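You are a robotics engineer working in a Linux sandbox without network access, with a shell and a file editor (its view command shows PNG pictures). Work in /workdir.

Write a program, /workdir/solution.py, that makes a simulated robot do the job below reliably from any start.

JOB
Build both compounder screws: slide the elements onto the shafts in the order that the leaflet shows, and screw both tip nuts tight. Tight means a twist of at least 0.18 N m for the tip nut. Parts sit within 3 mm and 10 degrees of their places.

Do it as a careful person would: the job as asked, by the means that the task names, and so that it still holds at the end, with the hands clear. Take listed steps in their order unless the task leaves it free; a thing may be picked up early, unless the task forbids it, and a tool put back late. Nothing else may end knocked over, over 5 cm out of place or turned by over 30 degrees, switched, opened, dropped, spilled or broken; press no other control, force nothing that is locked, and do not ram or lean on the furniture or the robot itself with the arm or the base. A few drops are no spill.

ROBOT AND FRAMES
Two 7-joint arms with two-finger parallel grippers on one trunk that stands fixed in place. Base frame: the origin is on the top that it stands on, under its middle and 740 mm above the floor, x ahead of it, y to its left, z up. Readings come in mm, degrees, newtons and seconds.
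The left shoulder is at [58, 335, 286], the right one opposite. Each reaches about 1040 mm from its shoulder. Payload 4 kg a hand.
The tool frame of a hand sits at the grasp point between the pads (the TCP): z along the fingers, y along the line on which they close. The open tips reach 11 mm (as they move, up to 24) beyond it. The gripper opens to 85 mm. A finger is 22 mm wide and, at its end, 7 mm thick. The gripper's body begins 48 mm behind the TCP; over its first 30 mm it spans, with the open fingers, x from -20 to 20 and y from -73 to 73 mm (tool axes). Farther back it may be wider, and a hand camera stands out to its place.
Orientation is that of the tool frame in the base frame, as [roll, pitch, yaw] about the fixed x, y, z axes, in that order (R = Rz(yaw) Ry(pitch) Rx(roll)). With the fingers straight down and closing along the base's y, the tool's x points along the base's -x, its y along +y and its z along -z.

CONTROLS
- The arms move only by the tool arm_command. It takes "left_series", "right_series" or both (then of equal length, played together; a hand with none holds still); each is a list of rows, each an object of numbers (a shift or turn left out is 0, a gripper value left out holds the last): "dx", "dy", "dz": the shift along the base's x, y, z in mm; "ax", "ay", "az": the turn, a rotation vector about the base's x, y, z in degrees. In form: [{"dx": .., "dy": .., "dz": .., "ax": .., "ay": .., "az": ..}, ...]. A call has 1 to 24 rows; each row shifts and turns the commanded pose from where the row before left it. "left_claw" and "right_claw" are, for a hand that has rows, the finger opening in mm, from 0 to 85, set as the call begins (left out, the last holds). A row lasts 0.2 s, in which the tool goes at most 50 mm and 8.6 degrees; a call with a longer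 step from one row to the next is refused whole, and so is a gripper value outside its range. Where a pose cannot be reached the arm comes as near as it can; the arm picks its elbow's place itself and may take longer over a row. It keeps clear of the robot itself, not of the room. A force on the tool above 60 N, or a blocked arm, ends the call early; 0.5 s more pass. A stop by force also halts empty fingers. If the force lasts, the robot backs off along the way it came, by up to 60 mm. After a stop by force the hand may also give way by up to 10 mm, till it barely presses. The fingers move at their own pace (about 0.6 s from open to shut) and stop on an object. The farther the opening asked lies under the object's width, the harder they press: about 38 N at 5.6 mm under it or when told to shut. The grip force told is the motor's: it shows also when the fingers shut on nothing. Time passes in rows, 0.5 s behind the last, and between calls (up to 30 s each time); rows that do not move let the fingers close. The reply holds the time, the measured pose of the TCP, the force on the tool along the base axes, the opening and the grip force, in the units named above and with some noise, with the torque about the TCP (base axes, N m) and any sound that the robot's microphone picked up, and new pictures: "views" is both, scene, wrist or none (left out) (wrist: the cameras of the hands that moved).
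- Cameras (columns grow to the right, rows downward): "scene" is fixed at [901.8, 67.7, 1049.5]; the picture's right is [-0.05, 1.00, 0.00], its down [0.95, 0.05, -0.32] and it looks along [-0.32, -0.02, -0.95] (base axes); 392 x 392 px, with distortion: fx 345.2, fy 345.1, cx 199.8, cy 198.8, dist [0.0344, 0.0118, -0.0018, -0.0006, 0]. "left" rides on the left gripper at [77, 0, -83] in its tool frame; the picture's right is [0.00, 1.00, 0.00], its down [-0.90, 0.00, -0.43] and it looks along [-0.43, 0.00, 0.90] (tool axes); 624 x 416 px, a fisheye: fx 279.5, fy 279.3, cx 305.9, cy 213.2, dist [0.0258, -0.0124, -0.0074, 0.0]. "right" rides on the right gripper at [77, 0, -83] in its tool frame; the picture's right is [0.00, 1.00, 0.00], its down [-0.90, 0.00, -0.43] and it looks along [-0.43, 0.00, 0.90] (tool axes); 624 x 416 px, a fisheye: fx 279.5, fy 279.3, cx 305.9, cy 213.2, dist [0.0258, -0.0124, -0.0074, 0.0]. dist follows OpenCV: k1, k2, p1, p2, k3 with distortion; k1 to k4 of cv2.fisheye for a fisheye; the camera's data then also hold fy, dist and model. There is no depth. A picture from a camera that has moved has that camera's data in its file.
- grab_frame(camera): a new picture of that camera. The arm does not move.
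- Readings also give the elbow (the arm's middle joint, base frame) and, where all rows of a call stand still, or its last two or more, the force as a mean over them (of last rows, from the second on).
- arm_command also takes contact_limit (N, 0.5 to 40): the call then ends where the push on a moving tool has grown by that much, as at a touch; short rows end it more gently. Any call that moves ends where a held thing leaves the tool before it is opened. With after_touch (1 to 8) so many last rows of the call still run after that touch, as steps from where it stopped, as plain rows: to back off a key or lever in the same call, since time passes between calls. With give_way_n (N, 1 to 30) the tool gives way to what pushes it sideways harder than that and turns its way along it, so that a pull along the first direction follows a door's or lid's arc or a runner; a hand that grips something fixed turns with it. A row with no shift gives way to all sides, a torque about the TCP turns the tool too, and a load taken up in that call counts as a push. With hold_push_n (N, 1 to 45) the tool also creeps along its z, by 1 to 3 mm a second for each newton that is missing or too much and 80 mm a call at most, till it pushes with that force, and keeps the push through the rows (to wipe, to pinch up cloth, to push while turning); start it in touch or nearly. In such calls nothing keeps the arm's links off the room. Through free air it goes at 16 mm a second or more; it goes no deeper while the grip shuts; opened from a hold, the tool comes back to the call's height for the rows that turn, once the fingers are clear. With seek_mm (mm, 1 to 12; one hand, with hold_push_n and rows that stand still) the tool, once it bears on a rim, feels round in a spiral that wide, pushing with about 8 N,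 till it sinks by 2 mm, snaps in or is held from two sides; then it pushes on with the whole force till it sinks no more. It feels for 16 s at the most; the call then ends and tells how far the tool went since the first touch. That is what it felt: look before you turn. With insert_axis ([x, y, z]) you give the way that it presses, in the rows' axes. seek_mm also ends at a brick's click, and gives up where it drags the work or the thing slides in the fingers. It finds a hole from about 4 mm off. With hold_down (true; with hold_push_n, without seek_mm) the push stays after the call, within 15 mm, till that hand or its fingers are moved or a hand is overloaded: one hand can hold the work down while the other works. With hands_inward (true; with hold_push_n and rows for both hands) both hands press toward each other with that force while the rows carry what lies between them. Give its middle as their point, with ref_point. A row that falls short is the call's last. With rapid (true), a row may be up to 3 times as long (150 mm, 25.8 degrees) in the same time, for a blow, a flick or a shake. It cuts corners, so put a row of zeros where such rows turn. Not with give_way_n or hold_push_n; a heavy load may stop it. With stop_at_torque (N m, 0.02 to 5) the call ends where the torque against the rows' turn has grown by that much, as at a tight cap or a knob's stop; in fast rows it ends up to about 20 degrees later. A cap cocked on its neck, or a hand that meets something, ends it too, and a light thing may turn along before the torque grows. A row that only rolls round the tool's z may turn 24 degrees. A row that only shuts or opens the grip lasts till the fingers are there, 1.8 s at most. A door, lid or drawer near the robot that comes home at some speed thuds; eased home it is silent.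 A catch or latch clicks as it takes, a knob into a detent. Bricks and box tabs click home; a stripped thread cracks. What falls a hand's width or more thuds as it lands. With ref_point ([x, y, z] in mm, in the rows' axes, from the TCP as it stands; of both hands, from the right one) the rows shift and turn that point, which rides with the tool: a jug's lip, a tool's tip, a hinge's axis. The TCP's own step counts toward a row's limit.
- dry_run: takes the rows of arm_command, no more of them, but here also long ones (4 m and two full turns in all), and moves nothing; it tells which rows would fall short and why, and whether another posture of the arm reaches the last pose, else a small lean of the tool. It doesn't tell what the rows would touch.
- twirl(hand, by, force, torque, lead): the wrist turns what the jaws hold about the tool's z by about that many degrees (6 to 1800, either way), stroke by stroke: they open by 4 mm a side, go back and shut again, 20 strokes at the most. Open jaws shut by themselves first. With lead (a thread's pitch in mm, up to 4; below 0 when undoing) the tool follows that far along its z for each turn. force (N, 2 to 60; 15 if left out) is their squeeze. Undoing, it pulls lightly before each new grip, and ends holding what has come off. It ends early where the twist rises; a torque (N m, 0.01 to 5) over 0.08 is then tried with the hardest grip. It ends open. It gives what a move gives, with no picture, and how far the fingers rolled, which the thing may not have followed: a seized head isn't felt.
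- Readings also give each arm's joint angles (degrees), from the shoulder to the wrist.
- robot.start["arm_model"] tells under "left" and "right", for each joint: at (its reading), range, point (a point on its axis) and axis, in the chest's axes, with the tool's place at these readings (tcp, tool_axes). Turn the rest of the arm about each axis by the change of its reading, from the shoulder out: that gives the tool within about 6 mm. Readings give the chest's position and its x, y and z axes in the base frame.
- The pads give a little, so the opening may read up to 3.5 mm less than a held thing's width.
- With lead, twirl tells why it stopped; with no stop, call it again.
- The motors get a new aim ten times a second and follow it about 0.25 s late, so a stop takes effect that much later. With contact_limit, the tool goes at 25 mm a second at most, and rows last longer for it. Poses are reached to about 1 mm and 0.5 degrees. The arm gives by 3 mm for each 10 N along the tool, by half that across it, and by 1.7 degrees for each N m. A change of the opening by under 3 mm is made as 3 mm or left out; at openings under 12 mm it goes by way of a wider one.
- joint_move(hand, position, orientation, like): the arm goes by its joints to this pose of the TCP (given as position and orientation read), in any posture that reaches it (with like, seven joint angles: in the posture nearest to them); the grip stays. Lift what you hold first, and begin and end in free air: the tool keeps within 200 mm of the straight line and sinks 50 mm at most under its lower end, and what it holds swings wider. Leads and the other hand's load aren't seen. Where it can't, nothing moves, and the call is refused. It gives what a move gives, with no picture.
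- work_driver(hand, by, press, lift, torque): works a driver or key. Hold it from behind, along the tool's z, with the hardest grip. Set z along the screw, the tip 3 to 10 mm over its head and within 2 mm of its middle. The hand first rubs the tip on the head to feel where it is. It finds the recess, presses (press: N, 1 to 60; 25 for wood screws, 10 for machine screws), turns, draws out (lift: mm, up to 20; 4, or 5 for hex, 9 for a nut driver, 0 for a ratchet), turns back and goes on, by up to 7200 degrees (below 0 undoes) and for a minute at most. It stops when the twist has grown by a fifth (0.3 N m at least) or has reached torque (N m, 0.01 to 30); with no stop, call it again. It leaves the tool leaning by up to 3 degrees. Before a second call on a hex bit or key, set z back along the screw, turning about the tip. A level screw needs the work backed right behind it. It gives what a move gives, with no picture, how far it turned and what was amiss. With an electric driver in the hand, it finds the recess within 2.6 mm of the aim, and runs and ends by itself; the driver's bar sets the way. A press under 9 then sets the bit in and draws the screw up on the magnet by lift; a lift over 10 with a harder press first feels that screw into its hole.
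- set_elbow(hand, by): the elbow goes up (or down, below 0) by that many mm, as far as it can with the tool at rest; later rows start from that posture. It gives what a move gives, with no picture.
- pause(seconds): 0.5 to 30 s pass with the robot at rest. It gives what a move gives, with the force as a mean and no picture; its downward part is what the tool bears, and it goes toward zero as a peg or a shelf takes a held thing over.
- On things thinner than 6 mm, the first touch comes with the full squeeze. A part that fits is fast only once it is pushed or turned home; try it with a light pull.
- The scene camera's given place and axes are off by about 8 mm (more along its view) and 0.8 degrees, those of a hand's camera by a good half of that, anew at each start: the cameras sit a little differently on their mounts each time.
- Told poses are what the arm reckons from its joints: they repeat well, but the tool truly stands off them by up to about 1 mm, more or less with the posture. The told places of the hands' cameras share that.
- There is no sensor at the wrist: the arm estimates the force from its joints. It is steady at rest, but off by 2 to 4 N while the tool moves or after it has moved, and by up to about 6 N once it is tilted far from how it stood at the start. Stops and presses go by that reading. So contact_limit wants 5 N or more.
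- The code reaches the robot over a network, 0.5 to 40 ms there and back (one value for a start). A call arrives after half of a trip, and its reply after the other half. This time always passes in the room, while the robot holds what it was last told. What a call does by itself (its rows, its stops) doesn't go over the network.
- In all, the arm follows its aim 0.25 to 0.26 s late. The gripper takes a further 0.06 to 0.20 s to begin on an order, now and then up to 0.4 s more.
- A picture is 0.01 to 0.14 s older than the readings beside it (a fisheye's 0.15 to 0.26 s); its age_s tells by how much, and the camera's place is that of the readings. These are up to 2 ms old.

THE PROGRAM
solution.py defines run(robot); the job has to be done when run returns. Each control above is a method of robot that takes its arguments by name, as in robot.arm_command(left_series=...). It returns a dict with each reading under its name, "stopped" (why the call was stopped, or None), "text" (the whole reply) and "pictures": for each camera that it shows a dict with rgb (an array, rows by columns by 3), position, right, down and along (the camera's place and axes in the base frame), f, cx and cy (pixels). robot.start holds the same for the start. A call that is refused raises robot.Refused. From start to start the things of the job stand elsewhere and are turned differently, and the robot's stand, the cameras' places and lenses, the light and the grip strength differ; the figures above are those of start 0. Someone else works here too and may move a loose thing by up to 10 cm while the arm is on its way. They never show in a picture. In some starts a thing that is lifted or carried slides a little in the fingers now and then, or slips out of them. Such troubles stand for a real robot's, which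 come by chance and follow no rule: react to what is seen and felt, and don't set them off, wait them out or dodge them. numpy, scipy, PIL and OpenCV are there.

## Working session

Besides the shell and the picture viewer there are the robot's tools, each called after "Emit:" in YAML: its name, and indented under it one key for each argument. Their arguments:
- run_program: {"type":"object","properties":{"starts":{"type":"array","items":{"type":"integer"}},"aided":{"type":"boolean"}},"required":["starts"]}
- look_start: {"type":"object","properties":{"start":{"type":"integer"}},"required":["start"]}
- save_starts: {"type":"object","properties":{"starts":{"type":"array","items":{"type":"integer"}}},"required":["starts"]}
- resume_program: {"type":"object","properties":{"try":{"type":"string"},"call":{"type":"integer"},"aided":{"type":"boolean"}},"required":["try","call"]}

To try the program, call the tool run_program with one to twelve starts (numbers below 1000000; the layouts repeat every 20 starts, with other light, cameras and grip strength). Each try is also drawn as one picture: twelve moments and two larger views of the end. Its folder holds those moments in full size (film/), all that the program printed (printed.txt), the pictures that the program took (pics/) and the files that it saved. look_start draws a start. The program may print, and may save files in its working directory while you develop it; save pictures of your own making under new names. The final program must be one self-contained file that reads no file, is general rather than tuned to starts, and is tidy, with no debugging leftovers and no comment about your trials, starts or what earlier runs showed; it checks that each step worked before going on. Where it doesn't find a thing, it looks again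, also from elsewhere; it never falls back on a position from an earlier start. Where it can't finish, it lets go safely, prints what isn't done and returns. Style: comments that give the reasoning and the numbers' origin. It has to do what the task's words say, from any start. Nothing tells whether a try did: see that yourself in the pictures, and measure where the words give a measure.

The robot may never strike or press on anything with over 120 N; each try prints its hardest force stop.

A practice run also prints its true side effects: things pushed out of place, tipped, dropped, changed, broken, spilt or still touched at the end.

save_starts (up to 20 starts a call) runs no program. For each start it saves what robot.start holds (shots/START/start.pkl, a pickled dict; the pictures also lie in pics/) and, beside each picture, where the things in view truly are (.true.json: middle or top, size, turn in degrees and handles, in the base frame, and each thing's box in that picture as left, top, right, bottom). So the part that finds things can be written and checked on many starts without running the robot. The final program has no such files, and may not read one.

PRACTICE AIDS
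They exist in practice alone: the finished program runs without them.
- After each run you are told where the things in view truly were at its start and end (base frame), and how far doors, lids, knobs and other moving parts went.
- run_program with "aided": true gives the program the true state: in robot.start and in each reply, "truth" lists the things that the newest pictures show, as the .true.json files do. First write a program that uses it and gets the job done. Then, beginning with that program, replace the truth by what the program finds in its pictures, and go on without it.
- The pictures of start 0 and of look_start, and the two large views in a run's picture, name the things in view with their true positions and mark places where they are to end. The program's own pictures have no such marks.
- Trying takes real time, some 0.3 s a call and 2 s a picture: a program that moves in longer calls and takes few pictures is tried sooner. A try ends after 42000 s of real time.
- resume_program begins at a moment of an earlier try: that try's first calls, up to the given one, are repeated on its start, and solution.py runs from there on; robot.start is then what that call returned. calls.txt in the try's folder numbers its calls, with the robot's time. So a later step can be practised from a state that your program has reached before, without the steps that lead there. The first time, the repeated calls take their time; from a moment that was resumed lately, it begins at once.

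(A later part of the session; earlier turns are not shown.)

```bash
cd /workdir && cat src/30_arm.py src/40_lookout.py
```

```text
# ---------------------------------------------------------------- the bench and the arms

@dataclass(eq=False)
class Part:
    kind: str
    pose: np.ndarray                # middle of its underside, and azimuth of the bore's long axis
    score: float = 1.0              # how well it matched its outline
    failures: int = 0

    @property
    def foot(self):
        return self.pose[:3]


class Bench:
    """What is known of the things on the bench, and how far a point is from them."""

    def __init__(self):
        self.stand = None           # middle of the plate, azimuth of its length
        self.leaflet = None         # middle of its bottom edge, azimuth that it faces
        self.leaflet_doubt = 30.0   # how far off that may be
        self.trays = []
        self.parts = []             # the loose ones
        self.stacks = ([], [])      # the kinds on each shaft
        self.arms = []
        self.working = None         # the arm that is out of its parking place

    def shaft(self, index, height=0.0):
        return self.stand[:3] + heading(self.stand[3]) * SHAFT_OFFSET * (2 * index - 1) + UP * height

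    def loose_count(self, kind):
        return 2 * ORDER.count(kind) - sum(stack.count(kind) for stack in self.stacks)

    def distance(self, points, ignore=()):
        """To the nearest thing; ignore lists the parts and shafts (by index) that the hand is to meet."""
        # Upright cylinders (x, y, radius, top): the trunk's post and the shoulders' columns first.
        posts = [(0, 0, 55, 700)] + [(*arm.shoulder[:2], 55, arm.shoulder[2]) for arm in self.arms]
        posts += [(*part.foot[:2], WIDTH[part.kind] / 2, part.foot[2] + HEIGHT[part.kind])
                  for part in self.parts if part not in ignore]
        for index in range(2 if self.stand is not None else 0):
            if index not in ignore:
                posts.append((*self.shaft(index)[:2], 18, STUD_FOOT + HEIGHT["nut"]))
        x, y, radius, top = np.array(posts, points.dtype).T
        aside = np.hypot(points[..., :1] - x, points[..., 1:2] - y) - radius
        nearest = np.hypot(np.maximum(aside, 0), np.maximum(points[..., 2:] - top, 0)).min(-1)
        return np.minimum(nearest, self.leaflet_distance(points))

    def floor(self, points):
        """The height of what a part would stand on at these points."""
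        on_tray = np.any([beyond(points, tray, TRAY) < 0 for tray in self.trays], axis=0)
        return np.where(beyond(points, self.stand, PLATE) < 0, PLATE[2], TRAY_FLOOR * on_tray)

    def ledge_distance(self, points):
        """To the nearest of the low things that a fingertip could land on: the rims and the plate."""
        gaps = [(abs(beyond(points, tray, TRAY) + TRAY_WALL / 2) - TRAY_WALL / 2, TRAY[2]) for tray in self.trays]
        gaps.append((beyond(points, self.stand, PLATE), PLATE[2]))
        return np.min([np.hypot(aside.clip(0), (points[..., 2] - top).clip(0)) for aside, top in gaps], axis=0)

    def leaflet_distance(self, points):
        if self.leaflet is None:
            return np.full(points.shape[:-1], np.inf)
        offset, front = points - self.leaflet[:3], heading(self.leaflet[3])
        across = np.cross(UP, front)
        offset = offset - np.clip(offset @ across, -LEAFLET[0] / 2, LEAFLET[0] / 2)[..., None] * across
        ridge = UP * LEAFLET[2] - front * LEAFLET_LEAN
        gaps = []
        for foot in (np.zeros(3), -front * LEAFLET[1]):     # the tent's two sheets
            slope = ridge - foot
            share = np.clip((offset - foot) @ slope / (slope @ slope), 0, 1)
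            gaps.append(np.linalg.norm(offset - foot - share[..., None] * slope, axis=-1))
        return np.minimum(*gaps) - self.leaflet_doubt


def beyond(points, pose, size):
    """How far points lie outside the rectangle of a thing; below 0 inside."""
    offset = abs((points - pose[:3]) @ heading(pose[3] + np.array([0, 90])).T)
    return (offset - np.array(size[:2]) / 2).max(-1)


def hand_spheres(opening, loaded):
    """Spheres (x, y, z, radius; tool frame) round the hand. The first nine may go near the bench."""
    half = opening / 2
    low = [(x, s * (half + out), z, r) for s in (-1, 1)
           for x, out, z, r in ((-6, 3.5, 15, 7), (6, 3.5, 15, 7), (-5, 6, 0, 9), (5, 6, 0, 9))]
    low.append((0, 0, 12, 26) if loaded else low[0])
    links = [(0, s * y, z, r) for s in (-1, 1)
             for y, z, r in ((half + 10, -18, 14), (half + 20, -40, 20), (46, -66, 27))]
    cameras = [(86, 0, -95, 30), (55, 0, -175, 48)]
    wrist = [(0, 0, -72, 25)] + [(0, 0, -z, 48) for z in range(110, 320, 50)]
    return np.array(low + links + cameras + wrist, float)


class Arm:
    """One arm: its readings, its kinematics, and moves that keep clear of the bench's things."""

    LINK_RADIUS = 62.0              # the links are about 50 mm in radius; the rest is margin
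    ROW_SHIFT, ROW_TURN = 40.0, 8.0  # a little under the limits of a row

    def __init__(self, robot, bench, side):
        self.robot, self.bench, self.side = robot, bench, side
        self.reply = robot.start
        self.model = {k: np.array(v) for k, v in robot.start["arm_model"][side].items()}
        self.chest = np.array(robot.start["chest position"])
        point = self.model["point"]
        self.shoulder = self.chest + [*point[0, :2], point[1, 2]]
        ends = np.vstack([point[1::2], self.model["tcp"]])
        self.upper, self.fore, self.reach = np.linalg.norm(np.diff(ends, axis=0), axis=1)
        self.aim = self.measured()  # rows count from the commanded pose, which no reading gives
        self.mount = np.zeros(6)    # the camera's offset from its told place: shift, turn (tool frame)
        self.parking = np.array([450, 540, 350, 30, 0]) * np.sign(self.shoulder[1]) ** np.array([0, 1, 0, 1, 0])
        self.held = None            # the Grasp by which it holds a part
        self.random = np.random.default_rng(0)

    # Readings

    def read(self, name):
        return np.array(self.reply[f"{self.side}_{name}"], float)

    def measured(self):
        axes = Rotation.from_euler("xyz", self.read("orientation"), degrees=True).as_matrix()
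        return self.read("position"), axes

    @property
    def pose(self):
        position, axes = self.aim
        azimuth = np.degrees(np.arctan2(axes[0, 1], -axes[1, 1]))
        return np.array([*position, azimuth, np.degrees(np.arctan2(axes[2, 0], -axes[2, 2]))])

    @property
    def opening(self):
        return float(self.read("gripper_width"))

    def call(self, control, **arguments):
        reply = getattr(self.robot, control)(**arguments)
        for arm in self.bench.arms:
            arm.reply = reply
        if control != "arm_command" or reply["stopped"]:
            self.aim = self.measured()
        if self.held and (self.opening < WIDTH[self.held.part.kind] - 5 or "left the tool" in str(reply["stopped"])):
            self.held, self.aim = None, self.measured()
            raise Lost("the part slipped out of the fingers", self.pose[:3])
        return reply

    # Kinematics

    def chain(self, joints):
        """TCP, tool axes, and each joint's point and axis at these joint angles."""
        turn, shift, points, axes = np.eye(3), self.chest, [], []
        for point, axis, angle in zip(self.model["point"], unit(self.model["axis"]),
                                      joints - self.model["at"]):
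            points.append(turn @ point + shift)
            axes.append(turn @ axis)
            turn = turn @ turn_matrix(axis * angle)
            shift = points[-1] - turn @ point
        return (turn @ self.model["tcp"] + shift, turn @ self.model["tool_axes"].T,
                np.array(points), np.array(axes))

    def predict(self, poses):
        """Elbows, wrists and degrees to spare along rows: the arm moves its joints the least."""
        joints, elbows, wrists, spare = self.read("joint angles"), [], [], []
        for pose in poses:
            for _ in range(3):
                tcp, turn, points, axes = self.chain(joints)
                error = np.r_[(pose[:3] - tcp) / 1000,
                              Rotation.from_matrix(tool_axes(pose) @ turn.T).as_rotvec()]
                rates = np.hstack([np.cross(axes, tcp - points) / 1000, axes])
                step = rates @ np.linalg.solve(rates.T @ rates + 1e-4 * np.eye(6), error)
                joints = joints + np.degrees(step)
            elbows.append(points[3])
            wrists.append(points[5])
            low, high = self.model["range"].T
            spare.append(np.minimum(joints - low, high - joints).min())
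        return np.array(elbows), np.array(wrists), np.array(spare)

    def posture(self, poses):
        """Elbows, wrists and degrees to spare at these poses, with the elbow straight up."""
        axes = tool_axes(poses)
        wrist = poses[:, :3] - self.reach * axes[..., 2]
        span = np.linalg.norm(wrist - self.shoulder, axis=1)
        line = unit(wrist - self.shoulder)
        hinge = unit(np.cross(UP, line))
        cosine = (span ** 2 - self.upper ** 2 - self.fore ** 2) / (2 * self.upper * self.fore)
        bend = np.degrees(np.arccos(np.clip(cosine, -1, 1)))
        along = np.minimum((span ** 2 + self.upper ** 2 - self.fore ** 2) / (2 * span), self.upper)
        rise = np.sqrt(self.upper ** 2 - along ** 2)
        elbow = self.shoulder + line * along[:, None] + np.cross(line, hinge) * rise[:, None]
        forearm = unit(wrist - elbow)
        pivot = unit(np.cross(forearm, axes[..., 2]))
        swing, nod, roll = (np.degrees(np.arccos(np.clip((a * b).sum(1), -1, 1))) for a, b in
                            ((pivot, hinge), (forearm, axes[..., 2]), (pivot, -axes[..., 1])))
        # Besides the joints' ends, a straight elbow and a straight wrist are shunned: both are singular.
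        end = self.model["range"][:, 1]
        spare = np.min([bend - 15, end[3] - 4 - bend, 140 - swing, nod - 15, end[5] - 5 - nod,
                        end[6] - 12 - roll], axis=0)
        return elbow, wrist, spare

    def link_points(self, elbow, wrist):
        """Points along the upper arm and the forearm."""
        share = np.linspace(0, 1, 9)[:, None]
        upper = self.shoulder + share[2:] * (elbow - self.shoulder)[:, None]
        return np.concatenate([upper, elbow[:, None] + share[2::2] * (wrist - elbow)[:, None]], 1)

    def clearance(self, poses, elbow, wrist, opening, loaded, ignore=()):
        """The least gap at each pose between this arm and the things, the bench or the parked arm."""
        spheres = hand_spheres(opening, loaded)
        hand = poses[:, None, :3] + np.einsum("nij,kj->nki", tool_axes(poses), spheres[:, :3])
        links = self.link_points(elbow, wrist)
        other = next(arm for arm in self.bench.arms if arm is not self)
        elbow, wrist, _ = other.posture(other.parking[None])
        body = np.vstack([other.link_points(elbow, wrist)[0, ::2], np.linspace(wrist[0], other.parking[:3], 5)])
        mine = np.concatenate([hand[:, -8:], links[:, ::2], poses[:, None, :3]], 1)
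        between = np.linalg.norm(mine[:, :, None] - body, axis=-1).min((1, 2))
        return np.min([(self.bench.distance(hand, ignore) - spheres[:, 3]).min(1),
                       (hand[:, 9:, 2] - spheres[9:, 3]).min(1),
                       self.bench.leaflet_distance(links).min(1) - self.LINK_RADIUS,
                       between - 160], axis=0)   # two hands' half widths, cameras included

    def strain(self, poses, opening, loaded=False, ignore=()):
        """A cost that grows near joint ends and obstacles; infinite where a pose can't be taken."""
        elbow, wrist, spare = self.posture(poses)
        cost = np.full(len(poses), np.inf)
        able = spare > 0
        gap = self.clearance(poses[able], elbow[able], wrist[able], opening, loaded, ignore)
        cost[able] = np.where(gap > 2, np.exp(-spare[able] / 12) + 2 * np.exp(-gap / 8), np.inf)
        return cost

    # Moves

    def steps(self, corners, shift=ROW_SHIFT):
        """Poses, one a row, along straight legs through the corners."""
        poses = []
        for a, b in zip(corners, corners[1:]):
            count = max(np.linalg.norm(b[:3] - a[:3]) / shift,
                        np.linalg.norm(b[3:] - a[3:]) / self.ROW_TURN, 1)
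            poses += list(np.linspace(a, b, int(np.ceil(count)) + 1)[1:])
        return np.array(poses)

    def route(self, goal, opening, ignore):
        """Corners of a free way to the goal: straight if it can be, else over random corners."""
        def margins(poses):
            elbow, wrist, spare = self.posture(poses)
            if spare.min() < -15:
                return np.array([spare.min(), 0.0])
            gap = self.clearance(poses, elbow, wrist, opening, self.held is not None, ignore)
            return np.array([spare.min(), gap.min()])

        start = self.pose
        # A way can't keep more room than its own ends have.
        needed = np.minimum([0, 15], margins(np.array([start, goal])) - 1)
        turn = wrap(goal[3] - start[3])
        ways = []
        for attempt in range(1500):
            end = np.array(goal, float)
            end[3] = start[3] + turn - (attempt % 2) * np.copysign(360, turn)
            corners = [start, end]
            if attempt > 1:
                spread = min(attempt / 300, 1.5)
                shares = np.sort(self.random.uniform(-0.3, 1.3, (2, 1)).clip(0, 1), axis=0)
                via = start + shares * (end - start)
                via += self.random.normal(size=(2, 5)) * [90, 90, 0, 25, 12] * spread
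                via[:, 2] += self.random.uniform(0, 1, 2) * np.maximum(370 - via[:, 2], 0)
                via[:, 4] = via[:, 4].clip(-40, 65)
                corners = [start, *via, end]
            if (margins(self.steps(corners, shift=15)) >= needed).all():
                ways.append(corners)
                if attempt == 0 or len(ways) == 8:
                    break
        if not ways:
            raise Setback(f"the {self.side} arm finds no free way")
        return min(ways, key=lambda corners: len(self.steps(corners)))

    def play(self, poses, **options):
        """Sends poses as rows, and returns whether they ran to their end."""
        position, axes = self.aim
        rows = []
        for pose in poses:
            turn = Rotation.from_matrix(tool_axes(pose) @ axes.T).as_rotvec(degrees=True)
            values = np.r_[pose[:3] - position, turn].round(4).tolist()
            rows.append(dict(zip(("dx", "dy", "dz", "ax", "ay", "az"), values)))
            position, axes = np.array(pose[:3]), tool_axes(pose)
        reply = self.call("arm_command", **{f"{self.side}_series": rows}, **options)
        # The tool wanders by about 0.5 mm round its aim, so a reading corrects the aim in part only;
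        # after a stop or a row that fell short, the aim is where the tool got.
        at, turned = self.measured()
        ended = not reply["stopped"] and np.linalg.norm(at - position) < 4
        slip = Rotation.from_matrix(turned @ axes.T).as_rotvec(degrees=True)
        ended = ended and np.linalg.norm(slip) < 2.5
        gain = 0.15 if ended else 1.0
        self.aim = position + gain * (at - position), turn_matrix(gain * slip) @ axes
        return ended

    def lift_elbow(self):
        """Raises the elbow, unless that takes it over the shoulder, which winds up joints 1 and 3."""
        elbow, wrist, _ = self.posture(self.pose[None])
        outward = (elbow[0] - self.shoulder)[:2] @ unit((wrist[0] - self.shoulder)[:2])
        if outward * np.sign(self.read("joint angles")[1]) > 50:
            self.call("set_elbow", hand=self.side, by=300)

    def unwind(self, spot):
        """Goes straight to a spot in free air, turning the last joint back to its middle on the way."""
        joints, goal = self.read("joint angles"), self.pose
        goal[:3] = spot
        goal[3] -= joints[6] * self.chain(joints)[3][6, 2]
        self.follow(self.steps([self.pose, goal]))
        self.lift_elbow()

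    def wake(self):
        """From any start posture to one on its own side, with the elbow up and no joint near its end."""
        self.rise(CLEAR_HEIGHT)
        # The raised upper arm leans forward for a far hand and back for a near one: as it does now.
        reach = 450 if self.read("joint angles")[1] > 0 else 220
        self.unwind([*(self.shoulder + heading(np.copysign(25.0, self.shoulder[1])) * reach)[:2], CLEAR_HEIGHT])

    def park(self):
        self.travel(self.parking)
        self.bench.working = None

    def travel(self, goal, opening=None, ignore=()):
        """Goes to a pose through free air, raising the elbow wherever the rows would let it sag."""
        if self.bench.working not in (None, self):
            self.bench.working.park()
        self.bench.working = self
        options = {} if opening is None else {f"{self.side}_claw": float(opening)}
        widest = max(self.opening, opening or 0)
        for _ in range(3):
            poses = self.steps(self.route(goal, widest, ignore))
            ended = True
            while len(poses) and ended:
                count = self.safe_rows(poses[:24], widest, ignore)
                if count < min(len(poses), 4):
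                    self.lift_elbow()
                    count = max(self.safe_rows(poses[:24], widest, ignore), 2)
                ended = self.play(poses[:count], **options)
                poses = poses[count:]
            sag = self.posture(self.pose[None])[0][0, 2] - self.read("elbow")[2]
            if sag > 14:
                self.lift_elbow()
            if ended:
                return
            if self.reply["stopped"]:
                break
        raise Setback(f"the {self.side} arm did not get there: {self.reply['stopped'] or 'out of reach'}")

    def safe_rows(self, poses, opening, ignore):
        """How many of these rows keep nearly the room that was planned with the elbow up."""
        loaded = self.held is not None
        elbow, wrist, spare = self.predict(poses)
        gap = self.clearance(poses, elbow, wrist, opening, loaded, ignore)
        high, wrist, _ = self.posture(poses)
        planned = self.clearance(poses, high, wrist, opening, loaded, ignore)
        good = (gap > np.minimum(planned - 4, 20)) & (spare > 4) & (elbow[:, 2] > high[:, 2] - 70)
        return int(np.cumprod(good).sum())

    def line(self, goal, speed=120.0, **options):
        """Goes straight to a pose nearby at speed (mm/s); returns whether it got there."""
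        start, goal = self.pose, np.array(goal, float)
        goal[3] = start[3] + wrap(goal[3] - start[3])
        return self.follow(self.steps([start, goal], shift=speed * 0.2), **options)

    def rise(self, height):
        """Straight up, till the TCP is at least that high."""
        if self.pose[2] < height:
            self.line(raised(self.pose, height - self.pose[2]))

    def follow(self, poses, **options):
        return all(self.play(poses[i:i + 24], **options) for i in range(0, len(poses), 24))

    def grip(self, opening):
        self.call("arm_command", **{f"{self.side}_series": [{"dx": 0}],
                                    f"{self.side}_claw": float(opening)})
        return self.opening

    def look(self):
        """A picture from the hand, once it has settled: pictures lag the readings by up to 0.26 s."""
        reply = self.call("arm_command", **{f"{self.side}_series": [{"dx": 0}]}, views="wrist")
        return View(reply["pictures"][self.side], self.measured(), self.mount, self.opening)

    def look_round(self, target, distance, count, slant=(0, 30)):
        """Up to count views of the target from so far and so many degrees aslant: easy ones, and unlike."""
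        azimuth, side = self.random.uniform(0, 360, (2, 6000))
        angle = np.radians(self.random.uniform(*slant, (6000, 1)))
        back = heading(side) * np.sin(angle) + UP * np.cos(angle)
        poses = pose_with(CAMERA_PLACE, target + back * distance, azimuth, self.random.uniform(-20, 50, 6000))
        # The free middle of the picture lies 12 degrees from the tool's z, toward the fingers.
        sight = np.einsum("nij,ni->nj", tool_axes(poses), -back) @ [-0.21, 0, 0.98]
        usable = (sight > np.cos(np.radians(18))) & (poses[:, 2] > 80)
        poses, back = poses[usable], back[usable]
        cost = self.strain(poses, WIDE_OPEN) + abs(poses[:, 4] - 10) / 150
        chosen = []
        while len(chosen) < count and np.isfinite(cost).any():
            best = np.argmin(cost)
            chosen.append(poses[best])
            cost += 2 * np.exp(-(wrap(poses[:, 3] - poses[best, 3]) / 45) ** 2) + back @ back[best]
        # In the order of the last joint's angle, which is 0 with the camera facing away from the shoulder.
        chosen.sort(key=lambda pose: wrap(pose[3] - bearing(target - self.shoulder)))
        views = []
        for pose in chosen:
            with contextlib.suppress(Setback):
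                self.travel(pose, WIDE_OPEN)
                views.append(self.look())
        return views


# ---------------------------------------------------------------- keeping track of the things

class Lookout:
    """Finds the things, and keeps the bench's picture of them up to date."""

    def __init__(self, robot, bench):
        self.robot, self.bench = robot, bench
        self.dismissed = []         # parts that a close look did not bear out

    def nearest_arm(self, spot):
        return min(self.bench.arms, key=lambda arm: apart(arm.shoulder, spot))

    def overviews(self):
        """Views of the whole bench: the scene camera's, and the hands' if more are asked for."""
        yield View(self.robot.grab_frame(camera="scene")["pictures"]["scene"])
        for (x, y), arm in itertools.product(((450, 150), (600, 300), (330, 250)), self.bench.arms):
            with contextlib.suppress(Setback):
                arm.travel(np.array([x, np.copysign(y, arm.shoulder[1]), CLEAR_HEIGHT, 0, 15]))
                yield arm.look()

    def find_large_things(self):
        """The stand, the leaflet and the trays, to 30 mm. The least scores are 3/4 of a faint one's."""
        bench, middle = self.bench, (500, 0, 0, 0)
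        for view in self.overviews():
            if bench.stand is None:
                pose, score = PLATE_OUTLINE.fit([view], middle, (400, 600, 0, 95), 20)
                bench.stand = pose if score > 0.18 else None
            if bench.leaflet is None:
                pose, _ = PANEL_OUTLINE.fit([view], middle, (450, 650, 0, 185), 20)
                pose, score = SHEET_OUTLINE.fit([view], pose, (30, 30, 0, 12), 6)
                bench.leaflet = pose if score > 0.25 else None
            if bench.stand is None or bench.leaflet is None:
                continue
            # A tray lies to either side of the stand, as seen from the leaflet.
            for side in (-90, 90):
                guess = np.r_[bench.stand[:3] + heading(bench.leaflet[3] + side) * 350, 0]
                pose, score = TRAY_OUTLINE.fit([view], guess, (250, 250, 0, 50), 20)
                if score > 0.22 and len(bench.trays) < 2 and all(apart(pose, tray) > 250 for tray in bench.trays):
                    bench.trays.append(pose)
            if len(bench.trays) == 2:
                return
        raise Setback("the stand, the leaflet or a tray is not to be seen")

    def survey(self):
        """Each hand looks over the tray on its side, and its camera is calibrated on what it sees there."""
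        bench = self.bench
        self.find_large_things()
        for arm, tray in zip(bench.arms, sorted(bench.trays, key=lambda tray: -tray[1])):
            high = arm.look_round(bench.stand[:3], 420, 1)
            self.follow_leaflet(high, 35, doubt=15.0)
            views = arm.look_round(tray[:3], 280, 5)
            if len(views) < 3:
                raise Setback(f"the {arm.side} hand can't look over its tray")
            # The fingers give the camera's shift; the elements' bores, seen from all sides, its turn.
            sightings = [Sighting.of_fingers(views)]
            calibrate(arm.mount, sightings)
            feet, hue = self.hue_map(views, tray, 250)
            sightings += [Sighting.of_bore(views, foot) for foot in peaks(feet, hue, 0.5)[:9]]
            calibrate(arm.mount, sightings)
            self.follow_leaflet(high, 20, doubt=8.0)
            self.follow_stand(high + views)
            self.scan(views, tray, 280)

    def follow_leaflet(self, views, span, doubt):
        if views and doubt < self.bench.leaflet_doubt:
            pose, score = SHEET_OUTLINE.fit(views, self.bench.leaflet, (span, span, 0, 5), 4)
            if score > 0.23:
                self.bench.leaflet, self.bench.leaflet_doubt = pose, doubt

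    def follow_stand(self, views):
        """Returns whether the plate was found: where it was, or else as far off as someone may push it."""
        for span, step in (((8, 8, 0, 4), 2), ((120, 120, 0, 35), 8)):
            pose, score = PLATE_OUTLINE.fit(views, self.bench.stand, span, step)
            if score > 0.22:
                self.bench.stand = pose
                return True
        return False

    def follow_trays(self, views, spot, searches):
        """Refits the trays near a spot, by the first of the searches (span, step) that finds the rim."""
        for tray in self.bench.trays:
            for span, step in searches if beyond(spot[:3], tray, TRAY) < 120 else ():
                # A tray is nearly square, so from afar its length and its width can be mistaken.
                pose, score = max((RIM_OUTLINE.fit(views, tray + [0, 0, 0, turn], span, step)
                                   for turn in ((0, 90) if len(views) > 2 else (0,))), key=lambda fit: fit[1])
                if score > 0.3:
                    tray[:] = pose
                    break

    def hue_map(self, views, spot, reach):
        """A grid of the places round a spot where a part could stand, and how odd the hue is over each."""
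        bench, steps = self.bench, np.arange(-reach, reach)
        feet = (lattice(steps, steps, [0]) + [*spot[:2], 0]).reshape(2 * reach, -1, 3).astype(np.float32)
        feet[..., 2] = bench.floor(feet)
        tent = bench.leaflet - np.r_[heading(bench.leaflet[3]) * LEAFLET[1], 0]
        free = (bench.distance(feet, bench.parts) > 8) & (beyond(feet, tent, (2 * LEAFLET[1], LEAFLET[0])) > 0)
        return feet, odd_hue(views, feet + np.float32(UP * 15)) * free

    def scan(self, views, spot, reach):
        """Enters the upright parts that the views show round a spot."""
        bench = self.bench
        self.follow_trays(views, spot, (((40, 40, 0, 4), 2.5), ((110, 110, 0, 25), 5)))
        feet, hue = self.hue_map(views, spot, reach)
        free = (hue > 0.3) & ((bench.ledge_distance(feet) > 11) | (feet[..., 2] == PLATE[2]))
        found = [Part(kind, pose, score) for score, kind, pose in upright_parts(views, feet, free)]
        for part in found:
            part.failures = max((old.failures for old in bench.parts + self.dismissed
                                 if old.kind == part.kind and apart(old.pose, part.pose) < 5), default=0)
        kept = [old for old in bench.parts if all(apart(old.pose, part.pose) > 25 for part in found)]
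        # The kit has only so many of each kind: the likeliest ones are kept.
        ranked = sorted(kept + found, key=lambda part: -part.score / (1 + part.failures))
        bench.parts = [part for kind in HEIGHT
                       for part in [part for part in ranked if part.kind == kind][:bench.loose_count(kind) + 1]]

    def sites(self):
        """Spots from which, taken together, the hands see all of the bench round the trays and the stand."""
        bench = self.bench
        yield from (tray[:3] for tray in bench.trays)
        for turn in (45, 225, 135, 315):
            for thing in (bench.stand, *bench.trays):
                yield thing[:3] + heading(bench.leaflet[3] + turn) * 160

    def seek(self, kind, spot=None):
        """Looks for a missing part of that kind: round the spot first, then farther and farther off."""
        bench, sites = self.bench, list(self.sites())
        if spot is not None:
            sites = [spot * [1, 1, 0]] + sorted(sites, key=lambda site: apart(site, spot))
        known = [part for part in bench.parts if part.kind == kind]
        for site in sites:
            views = self.nearest_arm(site).look_round(site, 270, 4)
            if len(views) < 2:
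                continue
            self.scan(views, site, 200)
            if any(part.kind == kind and part.failures < 2 and all(apart(part.pose, old.pose) > 15 for old in known)
                   for part in bench.parts):
                return

    def check(self, part, views, span):
        """Refines a part's pose from close views, each of which has to show it there."""
        outline, span = PART_OUTLINE[part.kind], np.array(span) * [1, 1, 1, part.kind != "nut"]
        pose, _ = outline.fit(views, part.pose, span, 1.2)
        if any(outline.fit([view], pose, (1.2, 1.2, 0, 2), 0.6)[1] < 0.8 * LEAST_SCORE[part.kind] for view in views):
            self.dismiss(part)
        if part.kind != "nut":
            # A screw's lower flights mislead as to the turn of its top; the bore's flats don't.
            pose[3] = np.mean([BORE_OUTLINE[part.kind].fit([view], pose, (1, 1, 0, 8), 0.4)[0][3] for view in views])
        part.pose = pose

    def dismiss(self, part):
        self.bench.parts.remove(part)
        self.dismissed.append(part)
        raise Lost(f"the {part.kind} part is not where it was seen", part.foot)
```

```bash
cd /workdir && cat src/50_build.py dev/hook.py
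```

```text
# ---------------------------------------------------------------- the job

SQUEEZE = 8.0                       # an opening this far under a part's width gives the full grip
GAPE = 12.0                         # and this far over it leaves 6 mm to either side
CARRY_HEIGHT = 62.0                 # a part's foot this high passes well over the other parts


def grasp_point(tilt, lift):
    """Where a part's foot lies in the tool frame when the fingers' lowest edge is lift above it.

    Upright pads take the part in their middle; the more they tilt, the nearer to that edge.
    """
    cos, sin = np.cos(np.radians(tilt)), abs(np.sin(np.radians(tilt)))
    inset = np.maximum(2, FINGER_HALF - abs(tilt) / 4.5)
    x = (inset * cos - lift * sin - FINGER_HALF) * np.copysign(1, tilt)
    return np.stack([x, 0 * x, FINGER_TIP + inset * sin + lift * cos], -1)


def sight_pose(target, point, above, azimuth, tilt):
    """Pose(s) with a point of the tool so high above a target that the camera sees from nearly overhead."""
    poses = pose_with(point, target + UP * above, azimuth, tilt)
    camera = poses[..., :3] + tool_axes(poses) @ CAMERA_PLACE - target
    # Straight down lies well inside the picture, and clear of the fingers, at tilts of -6 to 20 degrees.
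    ahead = camera[..., 2] * np.tan(np.radians(np.clip(tilt, -6, 20) - tilt))
    poses[..., :3] += heading(azimuth) * (ahead - (camera * heading(azimuth)).sum(-1))[..., None]
    return poses


@dataclass
class Grasp:
    arm: Arm
    part: Part
    twist: float                    # the hand's azimuth less the part's turn
    tilt: float
    lift: float
    shaft: int = None               # None if the part first has to be moved to a better place
    flip: float = 0.0               # the part's turn on the shaft, less the stand's

    @property
    def point(self):
        return grasp_point(self.tilt, self.lift)

    def at(self, foot, turn):
        """The hand's pose with the part's foot there, and the part turned that way."""
        return pose_with(self.point, foot, turn + self.twist, self.tilt)


class Builder:
    def __init__(self, robot):
        self.robot, self.bench = robot, Bench()
        self.bench.arms = [Arm(robot, self.bench, side) for side in ("left", "right")]
        self.lookout = Lookout(robot, self.bench)

    def build(self):
        bench = self.bench
        for arm in bench.arms:
            arm.wake()
        for arm in bench.arms:
            arm.park()
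        self.lookout.survey()
        for level, kind in enumerate(ORDER):
            for attempt in itertools.count():
                shafts = [index for index, stack in enumerate(bench.stacks) if len(stack) == level]
                if not shafts:
                    break
                if attempt == 16:
                    raise Setback(f"too many tries with a {kind} part")
                self.attempt(kind, shafts)

    def attempt(self, kind, shafts):
        """One go at getting a part of that kind onto one of the shafts, or nearer to that."""
        grasp = self.choose(kind, shafts)
        if grasp is None or grasp.part.failures > 1:
            self.lookout.seek(kind)
            grasp = self.choose(kind, shafts)
        if grasp is None:
            raise Setback(f"no {kind} part is to be found within reach")
        try:
            grasp = self.pick(grasp, shafts)
            if grasp.shaft is None:
                self.set_down(grasp)
                return
            stud = self.carry(grasp)
            if kind == "nut":
                self.tighten(grasp, self.thread(grasp, stud))
            else:
                self.slide_on(grasp, stud)
            self.bench.stacks[grasp.shaft].append(kind)
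        except Setback as setback:
            print(f"Trying again: {setback}.")
            grasp.part.failures += 1
            self.recover(grasp, setback)

    def recover(self, grasp, setback):
        """Empties the hand, and finds the part again."""
        arm = grasp.arm
        try:
            if arm.held:
                self.set_down(arm.held)
        except Lost as lost:
            setback = lost
        self.withdraw(arm)
        if isinstance(setback, Lost):
            self.lookout.seek(grasp.part.kind, setback.spot)

    def withdraw(self, arm):
        """Straight up, from a shaft or from among the parts."""
        on_shaft = self.bench.stand is not None and any(apart(arm.pose, self.bench.shaft(i)) < 45 for i in (0, 1))
        arm.rise(STUD_TOP + 65 if on_shaft else CARRY_HEIGHT + 26)

    # Choosing a grasp

    def choose(self, kind, shafts):
        choices = [self.best_grasp(arm, part, shafts)
                   for arm in self.bench.arms for part in self.bench.parts if part.kind == kind]
        cost, grasp = min(choices, key=lambda choice: choice[0], default=(np.inf, None))
        return grasp if np.isfinite(cost) else None

    def best_grasp(self, arm, part, shafts):
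        """The cost and the Grasp that suit both the part's place and a shaft best."""
        bench, height, width = self.bench, HEIGHT[part.kind], WIDTH[part.kind]
        # The fingertips stay 3.5 mm above the ground, or else above a tray's rim.
        lifts = (3.5, max(TRAY[2] + 2 - part.foot[2], 7))
        azimuth, tilt, lift = lattice(np.arange(0, 360, 10), np.arange(-30, 51, 10), lifts).T
        point = grasp_point(tilt, lift)
        poses = pose_with(point, part.foot, azimuth, tilt)
        bite = (NUT_BAND if part.kind == "nut" else height) - lift
        cost = (arm.strain(poses, width + GAPE, ignore=[part]) + self.ledge_cost(poses, width)
                + arm.strain(sight_pose(part.foot + UP * height, point, 40, azimuth, tilt), width + GAPE)
                + np.where(bite > 1.5, 12 * np.exp(-bite / 4), np.inf) + np.maximum(tilt / 60, -tilt / 15)
                + abs(wrap(azimuth - arm.pose[3])) / 400 + 3 * part.failures + (arm is not bench.working)
                + apart(part.foot, arm.shoulder) / 500 - 2 * part.score / LEAST_SCORE[part.kind])
        choices = [(cost + 8, None, 0.0)]
        for shaft, flip in itertools.product(shafts, range(0, 360, 90 if part.kind == "nut" else 180)):
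            turned, total = azimuth + bench.stand[3] + flip - part.pose[3], cost.copy()
            for there, loaded in ((sight_pose(bench.shaft(shaft, STUD_TOP), point, 30, turned, tilt), True),
                                  (pose_with(point, bench.shaft(shaft, STUD_TOP + 40), turned, tilt), True),
                                  (pose_with(point, bench.shaft(shaft, self.release_height(shaft)), turned, tilt), False)):
                able = np.isfinite(total)
                total[able] += arm.strain(there[able], width + GAPE, loaded, [shaft])
            choices.append((total, shaft, flip))
        total, shaft, flip = min(choices, key=lambda choice: choice[0].min())
        best = np.argmin(total)
        return total[best], Grasp(arm, part, azimuth[best] - part.pose[3], tilt[best], lift[best], shaft, flip)

    def ledge_cost(self, poses, width):
        """Grows as the fingertips, open or closing, come near a rim: pinched with a part, a tray comes along."""
        edges = [(x, 0) for x in np.linspace(-FINGER_HALF, FINGER_HALF, 7)]
        edges += itertools.product((-FINGER_HALF, FINGER_HALF), (4, 8, 12))
        tips = np.array([(x, side * y, FINGER_TIP - back) for x, back in edges for side in (-1, 1)
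                         for y in np.linspace(width / 2, (width + GAPE) / 2 + 8, 6)])
        gap = self.bench.ledge_distance(poses[:, None, :3] + np.einsum("nij,kj->nki", tool_axes(poses), tips)).min(1)
        return np.where(gap > 1.8, 3 * np.exp(-gap / 2), np.inf)

    def seat(self, shaft):
        return COLLAR_TOP + sum(HEIGHT[kind] for kind in self.bench.stacks[shaft])

    def release_height(self, shaft):
        """How low the hand takes an element: to its seat, or till the palm is 8 mm from the stud."""
        return max(self.seat(shaft) + 0.5, STUD_TOP + 8 + PALM - FINGER_TIP - 3.5)

    # Handling a part

    def pick(self, grasp, shafts):
        """Looks at the part twice on the way down, since it may be moved, and lifts it."""
        arm, part, lookout = grasp.arm, grasp.part, self.lookout
        height, width = HEIGHT[part.kind], WIDTH[part.kind]
        arm.travel(sight_pose(part.foot + UP * height, grasp.point, 40, part.pose[3] + grasp.twist, grasp.tilt),
                   width + GAPE)
        views = [arm.look()]
        lookout.follow_trays(views, part.foot, [((8, 8, 0, 3), 1.5)])
        lookout.check(part, views, (12, 12, 0, 90))
        cost, grasp = self.best_grasp(arm, part, shafts)
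        if not np.isfinite(cost):
            raise Setback(f"there is no room for the fingers at the {part.kind} part")
        arm.travel(grasp.at(part.foot + UP * (height + 12), part.pose[3]), ignore=[part])
        azimuth = part.pose[3] + grasp.twist
        lookout.check(part, views + [arm.look()], (1.5, 1.5, 0, 5))
        grasp.twist = azimuth - part.pose[3]
        if not self.close_on(arm, grasp.at(part.foot, part.pose[3]), width):
            lookout.dismiss(part)
        self.bench.parts.remove(part)
        arm.held = grasp
        arm.line(raised(arm.pose, CARRY_HEIGHT - part.foot[2]))
        return grasp

    @staticmethod
    def close_on(arm, pose, width):
        """Goes down gently and grips; if it meets something or the width is wrong, it opens again."""
        arm.line(pose, 25, contact_limit=8)
        if arm.pose[2] < pose[2] + 2 and abs(arm.grip(width - SQUEEZE) - width + 0.4) < 1.3:
            return True
        arm.grip(width + GAPE)
        return False

    def set_down(self, grasp):
        """Stands the held part on a tray, where there is room and where it is easy to take again."""
        arm, part, bench = grasp.arm, grasp.part, self.bench
        self.withdraw(arm)
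        inside = lattice(np.linspace(-92, 92, 9), np.linspace(-85, 85, 9), [TRAY_FLOOR])
        spots = np.vstack([place(inside, tray) for tray in bench.trays])
        cost = (20 * np.exp(-bench.distance(spots) / 15) + ((apart(spots, arm.shoulder) - 470) / 150) ** 2
                + apart(spots, arm.pose) / 300)
        spot, turn = lattice(np.argsort(cost)[:20], np.arange(0, 360, 15)).T
        spots, poses = spots[spot.astype(int)], grasp.at(spots[spot.astype(int)], turn)
        cost = (cost[spot.astype(int)] + arm.strain(poses, WIDTH[part.kind] + GAPE, True)
                + abs(wrap(poses[:, 3] - arm.pose[3])) / 300)
        best = np.argmin(cost)
        if not np.isfinite(cost[best]):
            raise Setback("there is no free place on the trays")
        arm.travel(raised(poses[best], CARRY_HEIGHT - TRAY_FLOOR))
        arm.line(raised(poses[best], 35))
        arm.line(raised(poses[best], -1), 20, contact_limit=6)
        arm.held = None
        arm.grip(WIDTH[part.kind] + GAPE)
        part.pose = np.r_[spots[best], turn[best]]
        bench.parts.append(part)
        self.withdraw(arm)

    def carry(self, grasp):
        """Takes the part to its shaft, and returns where the camera sees the top of the stud."""
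        arm, bench = grasp.arm, self.bench
        for _ in range(3):
            stud, turn = bench.shaft(grasp.shaft, STUD_TOP), bench.stand[3] + grasp.flip
            arm.travel(sight_pose(stud, grasp.point, 30, turn + grasp.twist, grasp.tilt), ignore=())
            views = [arm.look()]
            if self.lookout.follow_stand(views) and apart(bench.shaft(grasp.shaft), stud) < 10:
                guess = np.r_[bench.shaft(grasp.shaft), 0]
                pose, score = STUD_OUTLINE.fit(views, guess, (2.4, 2.4, 0, 0), 0.6)
                return (pose if score > 0.2 else guess)[:3] + UP * STUD_TOP
        raise Setback("the stand is not where it was seen")

    def thread(self, grasp, stud):
        """Lowers the bore over the stud, feeling round it if need be; returns where it went on."""
        arm, turn = grasp.arm, self.bench.stand[3] + grasp.flip
        # A nut goes on by 4.5 mm before its thread bites; an element goes on freely by 17 mm.
        depth = 6.5 if grasp.part.kind == "nut" else 9
        arm.travel(grasp.at(stud + UP * 12, turn), ignore=[grasp.shaft])
        for offset in np.vstack([[0, 0], ring(1.3, 6), ring(2.6, 10)]):
            spot = stud + [*offset, 0]
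            top = grasp.at(spot, turn)
            if offset.any():
                arm.line(raised(arm.pose, 6.5), 40)
                arm.line(raised(top, arm.pose[2] - top[2]))
            arm.line(raised(top, -depth), 8, contact_limit=6)
            if arm.pose[2] < top[2] - 2.8:
                return spot
        raise Setback(f"the {grasp.part.kind} part does not go over the stud")

    def slide_on(self, grasp, stud):
        """Slides an element down the shaft; below the hand's reach it drops home by its weight."""
        arm, width, turn = grasp.arm, WIDTH[grasp.part.kind], self.bench.stand[3] + grasp.flip
        axis = self.thread(grasp, stud) * [1, 1, 0]
        arm.held = None             # on the shaft it can't get lost
        top = self.seat(grasp.shaft) + HEIGHT[grasp.part.kind]
        # The bore has 4 degrees of play on the flats. One that hangs on them is turned to and fro.
        for wiggle in (0, 0, 6, -6, 12, -12):
            low = grasp.at(axis + UP * self.release_height(grasp.shaft), turn + wiggle)
            if wiggle:
                arm.line(raised(low, arm.pose[2] + 3 - low[2]))
            if not arm.line(low, 20, contact_limit=10):
                arm.line(low, 20, contact_limit=10)
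            arm.grip(width + GAPE)
            # The fingers as a gauge: closed 2.5 mm above a seated element's top, they must meet nothing.
            arm.rise(grasp.at(axis + UP * (top + 2.5 - grasp.lift), turn)[2])
            if arm.grip(width - SQUEEZE) < width - SQUEEZE + 2:
                arm.grip(width + GAPE)
                self.withdraw(arm)
                return
        arm.held = grasp
        raise Setback(f"the {grasp.part.kind} element hangs on the shaft")

    def tighten(self, grasp, stud):
        """Leaves the nut on the stud, takes it again along its axis and screws it down."""
        bench, shaft, opening = self.bench, grasp.shaft, WIDTH["nut"] + GAPE
        grasp.arm.held = None
        grasp.arm.grip(opening)
        self.withdraw(grasp.arm)
        nut = Part("nut", np.r_[stud - UP * NUT_ENTRY, 0])
        point, azimuth = grasp_point(0.0, 1.5), np.arange(0.0, 360, 10)
        poses, sights = pose_with(point, nut.foot, azimuth, 0.0), sight_pose(nut.foot, point, 45, azimuth, 0.0)
        costs = np.array([arm.strain(poses, opening, ignore=[shaft]) + arm.strain(sights, opening)
                          + abs(wrap(azimuth - bearing(stud - arm.shoulder))) / 200 + 2 * (arm is not grasp.arm)
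                          for arm in bench.arms])
        index, best = np.unravel_index(np.argmin(costs), costs.shape)
        if not np.isfinite(costs.min()):
            raise Stuck("no hand can take the nut along its axis")
        arm = bench.arms[index]
        arm.travel(sights[best], opening)
        seen, _ = PART_OUTLINE["nut"].fit([arm.look()], nut.pose, (3, 3, 0, 0), 0.8)
        pose = pose_with(point, seen[:3], azimuth[best], 0.0)
        arm.travel(raised(pose, 40), ignore=[shaft])
        if not self.close_on(arm, pose, WIDTH["nut"]):
            raise Lost("the nut has come off the stud", stud)
        turned = 0.0
        while turned < NUT_TURNS * 360 + 1080:
            reply = arm.call("twirl", hand=arm.side, by=900, force=20, torque=NUT_TORQUE, lead=NUT_PITCH)
            turned += reply.get("fingers rolled", 900)
            if "torque asked" in str(reply["stopped"]):
                break
        arm.grip(opening)
        self.withdraw(arm)
        arm.unwind(arm.pose[:3])
        if "torque asked" not in str(reply["stopped"]) or turned < (NUT_TURNS - 1.5) * 360:
            raise Stuck(f"the nut is not seated and tight after {turned / 360:.1f} turns")

    def finish(self):
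        """Puts down what is held, takes the hands clear and tells what is left to do."""
        for arm in self.bench.arms:
            with contextlib.suppress(Setback, self.robot.Refused):
                if arm.held:
                    self.set_down(arm.held)
            with contextlib.suppress(Setback, self.robot.Refused):
                if arm.held:
                    arm.line(raised(arm.pose, FINGER_TIP - arm.pose[2]), 20, contact_limit=6)
                    arm.held = None
                    arm.grip(arm.opening + GAPE)
            with contextlib.suppress(Setback, self.robot.Refused):
                if arm is self.bench.working:
                    self.withdraw(arm)
                    arm.park()
        for number, stack in enumerate(self.bench.stacks, 1):
            rest = ORDER[len(stack):]
            print(f"Shaft {number}: " + (f"NOT done, it lacks {', '.join(rest)}." if rest else "built, nut tight."))


def run(robot):
    builder = Builder(robot)
    try:
        builder.build()
    except (Setback, Stuck, robot.Refused) as trouble:
        print(f"Giving up: {trouble}.")
    builder.finish()


# ======== development hook (not part of the final program)
import pickle, sys, time, traceback
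np.set_printoptions(precision=1, suppress=True, linewidth=250)
LOG = []; KIND = {'lon': 'long', 'sho': 'short', 'kne': 'kneading', 'too': 'toothed', 'tip': 'nut'}; B = [None]
def now(): return '%.0f' % B[0].arms[0].reply['time_s']
def short(x):
    if isinstance(x, Grasp): return f'<{x.arm.side[0]} {short(x.part)} az{x.twist + x.part.pose[3]:.0f} t{x.tilt:.0f} l{x.lift:.0f} s{x.shaft} f{x.flip}>'
    if isinstance(x, Part): return f'{x.kind}{x.pose.round(1).tolist()}/{x.score:.2f}/{x.failures}'
    if isinstance(x, Arm): return x.side[0]
    if isinstance(x, View): return 'v'
    if isinstance(x, (list, tuple)): return '(' + ' '.join(map(short, x)) + ')'
    if isinstance(x, (float, np.floating)): return '%.2f' % x
    if isinstance(x, np.ndarray): return str(x.round(1).tolist())
    return str(x)[:60]
def trace(cls, *names):
    for name in names:
        def wrapped(self, *a, _f=getattr(cls, name), _n=name, **k):
            try: r = _f(self, *a, **k)
            except Exception as e: print(now(), _n, short(a), 'RAISED', repr(e)); raise
            print(now(), _n, short(a), '->', short(r))
            if _n == 'scan': print('   parts', short(B[0].parts), 'trays', short(B[0].trays), 'stand', short(B[0].stand), 'leaf', short(B[0].leaflet), B[0].leaflet_doubt, [short(a.mount) for a in B[0].arms])
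            return r
        setattr(cls, name, wrapped)
trace(Builder, *[n for n in ('pick', 'set_down', 'carry', 'thread', 'slide_on', 'tighten', 'choose', 'stand_up') if hasattr(Builder, n)])
trace(Lookout, *[n for n in ('scan', 'seek', 'check', 'find_large_things', 'inspect') if hasattr(Lookout, n)])
_call, _look, _init, _run = Arm.call, Arm.look, Bench.__init__, run
def init(self): _init(self); B[0] = self
def call(self, control, **k):
    try: return _call(self, control, **k)
    finally:
        r = self.reply
        ex = {n: v for n, v in r.items() if not n.startswith(('left_', 'right_', 'chest', 'time', 'text', 'pic', 'truth', 'stopped', 'arm_m', 'hardest')) and 'allow' not in n and (control != 'set_elbow' or 'reach' not in n)}
        if ex or r['stopped'] or control == 'twirl' or 'contact_limit' in k:
            print('    .' if not ex and 'as was asked' in (r['stopped'] or 'as was asked') else '    NOTE', now(), self.side[0], control[:5], short(self.read('position')), 'F', short(self.read('contact_force')), 'q', self.read('joint angles').round().astype(int).tolist(), 'w', self.opening, (r['stopped'] or '').replace('stopped in row', '')[:70], ex or '')
def look(self):
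    v = _look(self); LOG.append(dict(v.picture, cam=self.side, tag=sys._getframe(1).f_code.co_name, tag2=sys._getframe(2).f_code.co_name, truth=self.reply.get('truth', []), tool=v.tool, width=v.opening, mount=self.mount, t=self.reply['time_s'])); return v
Arm.call, Arm.look, Bench.__init__ = call, look, init
def run(robot):
    t = time.process_time()
    try: _run(robot)
    except Exception: print('CRASH', traceback.format_exc()[-1500:])
    finally:
        pickle.dump(LOG, open('views.pkl', 'wb')); print('cpu', round(time.process_time() - t), 'sim', now(), 'pics', len(LOG)); print('\n' * 3 + ' ' * 2500)
```

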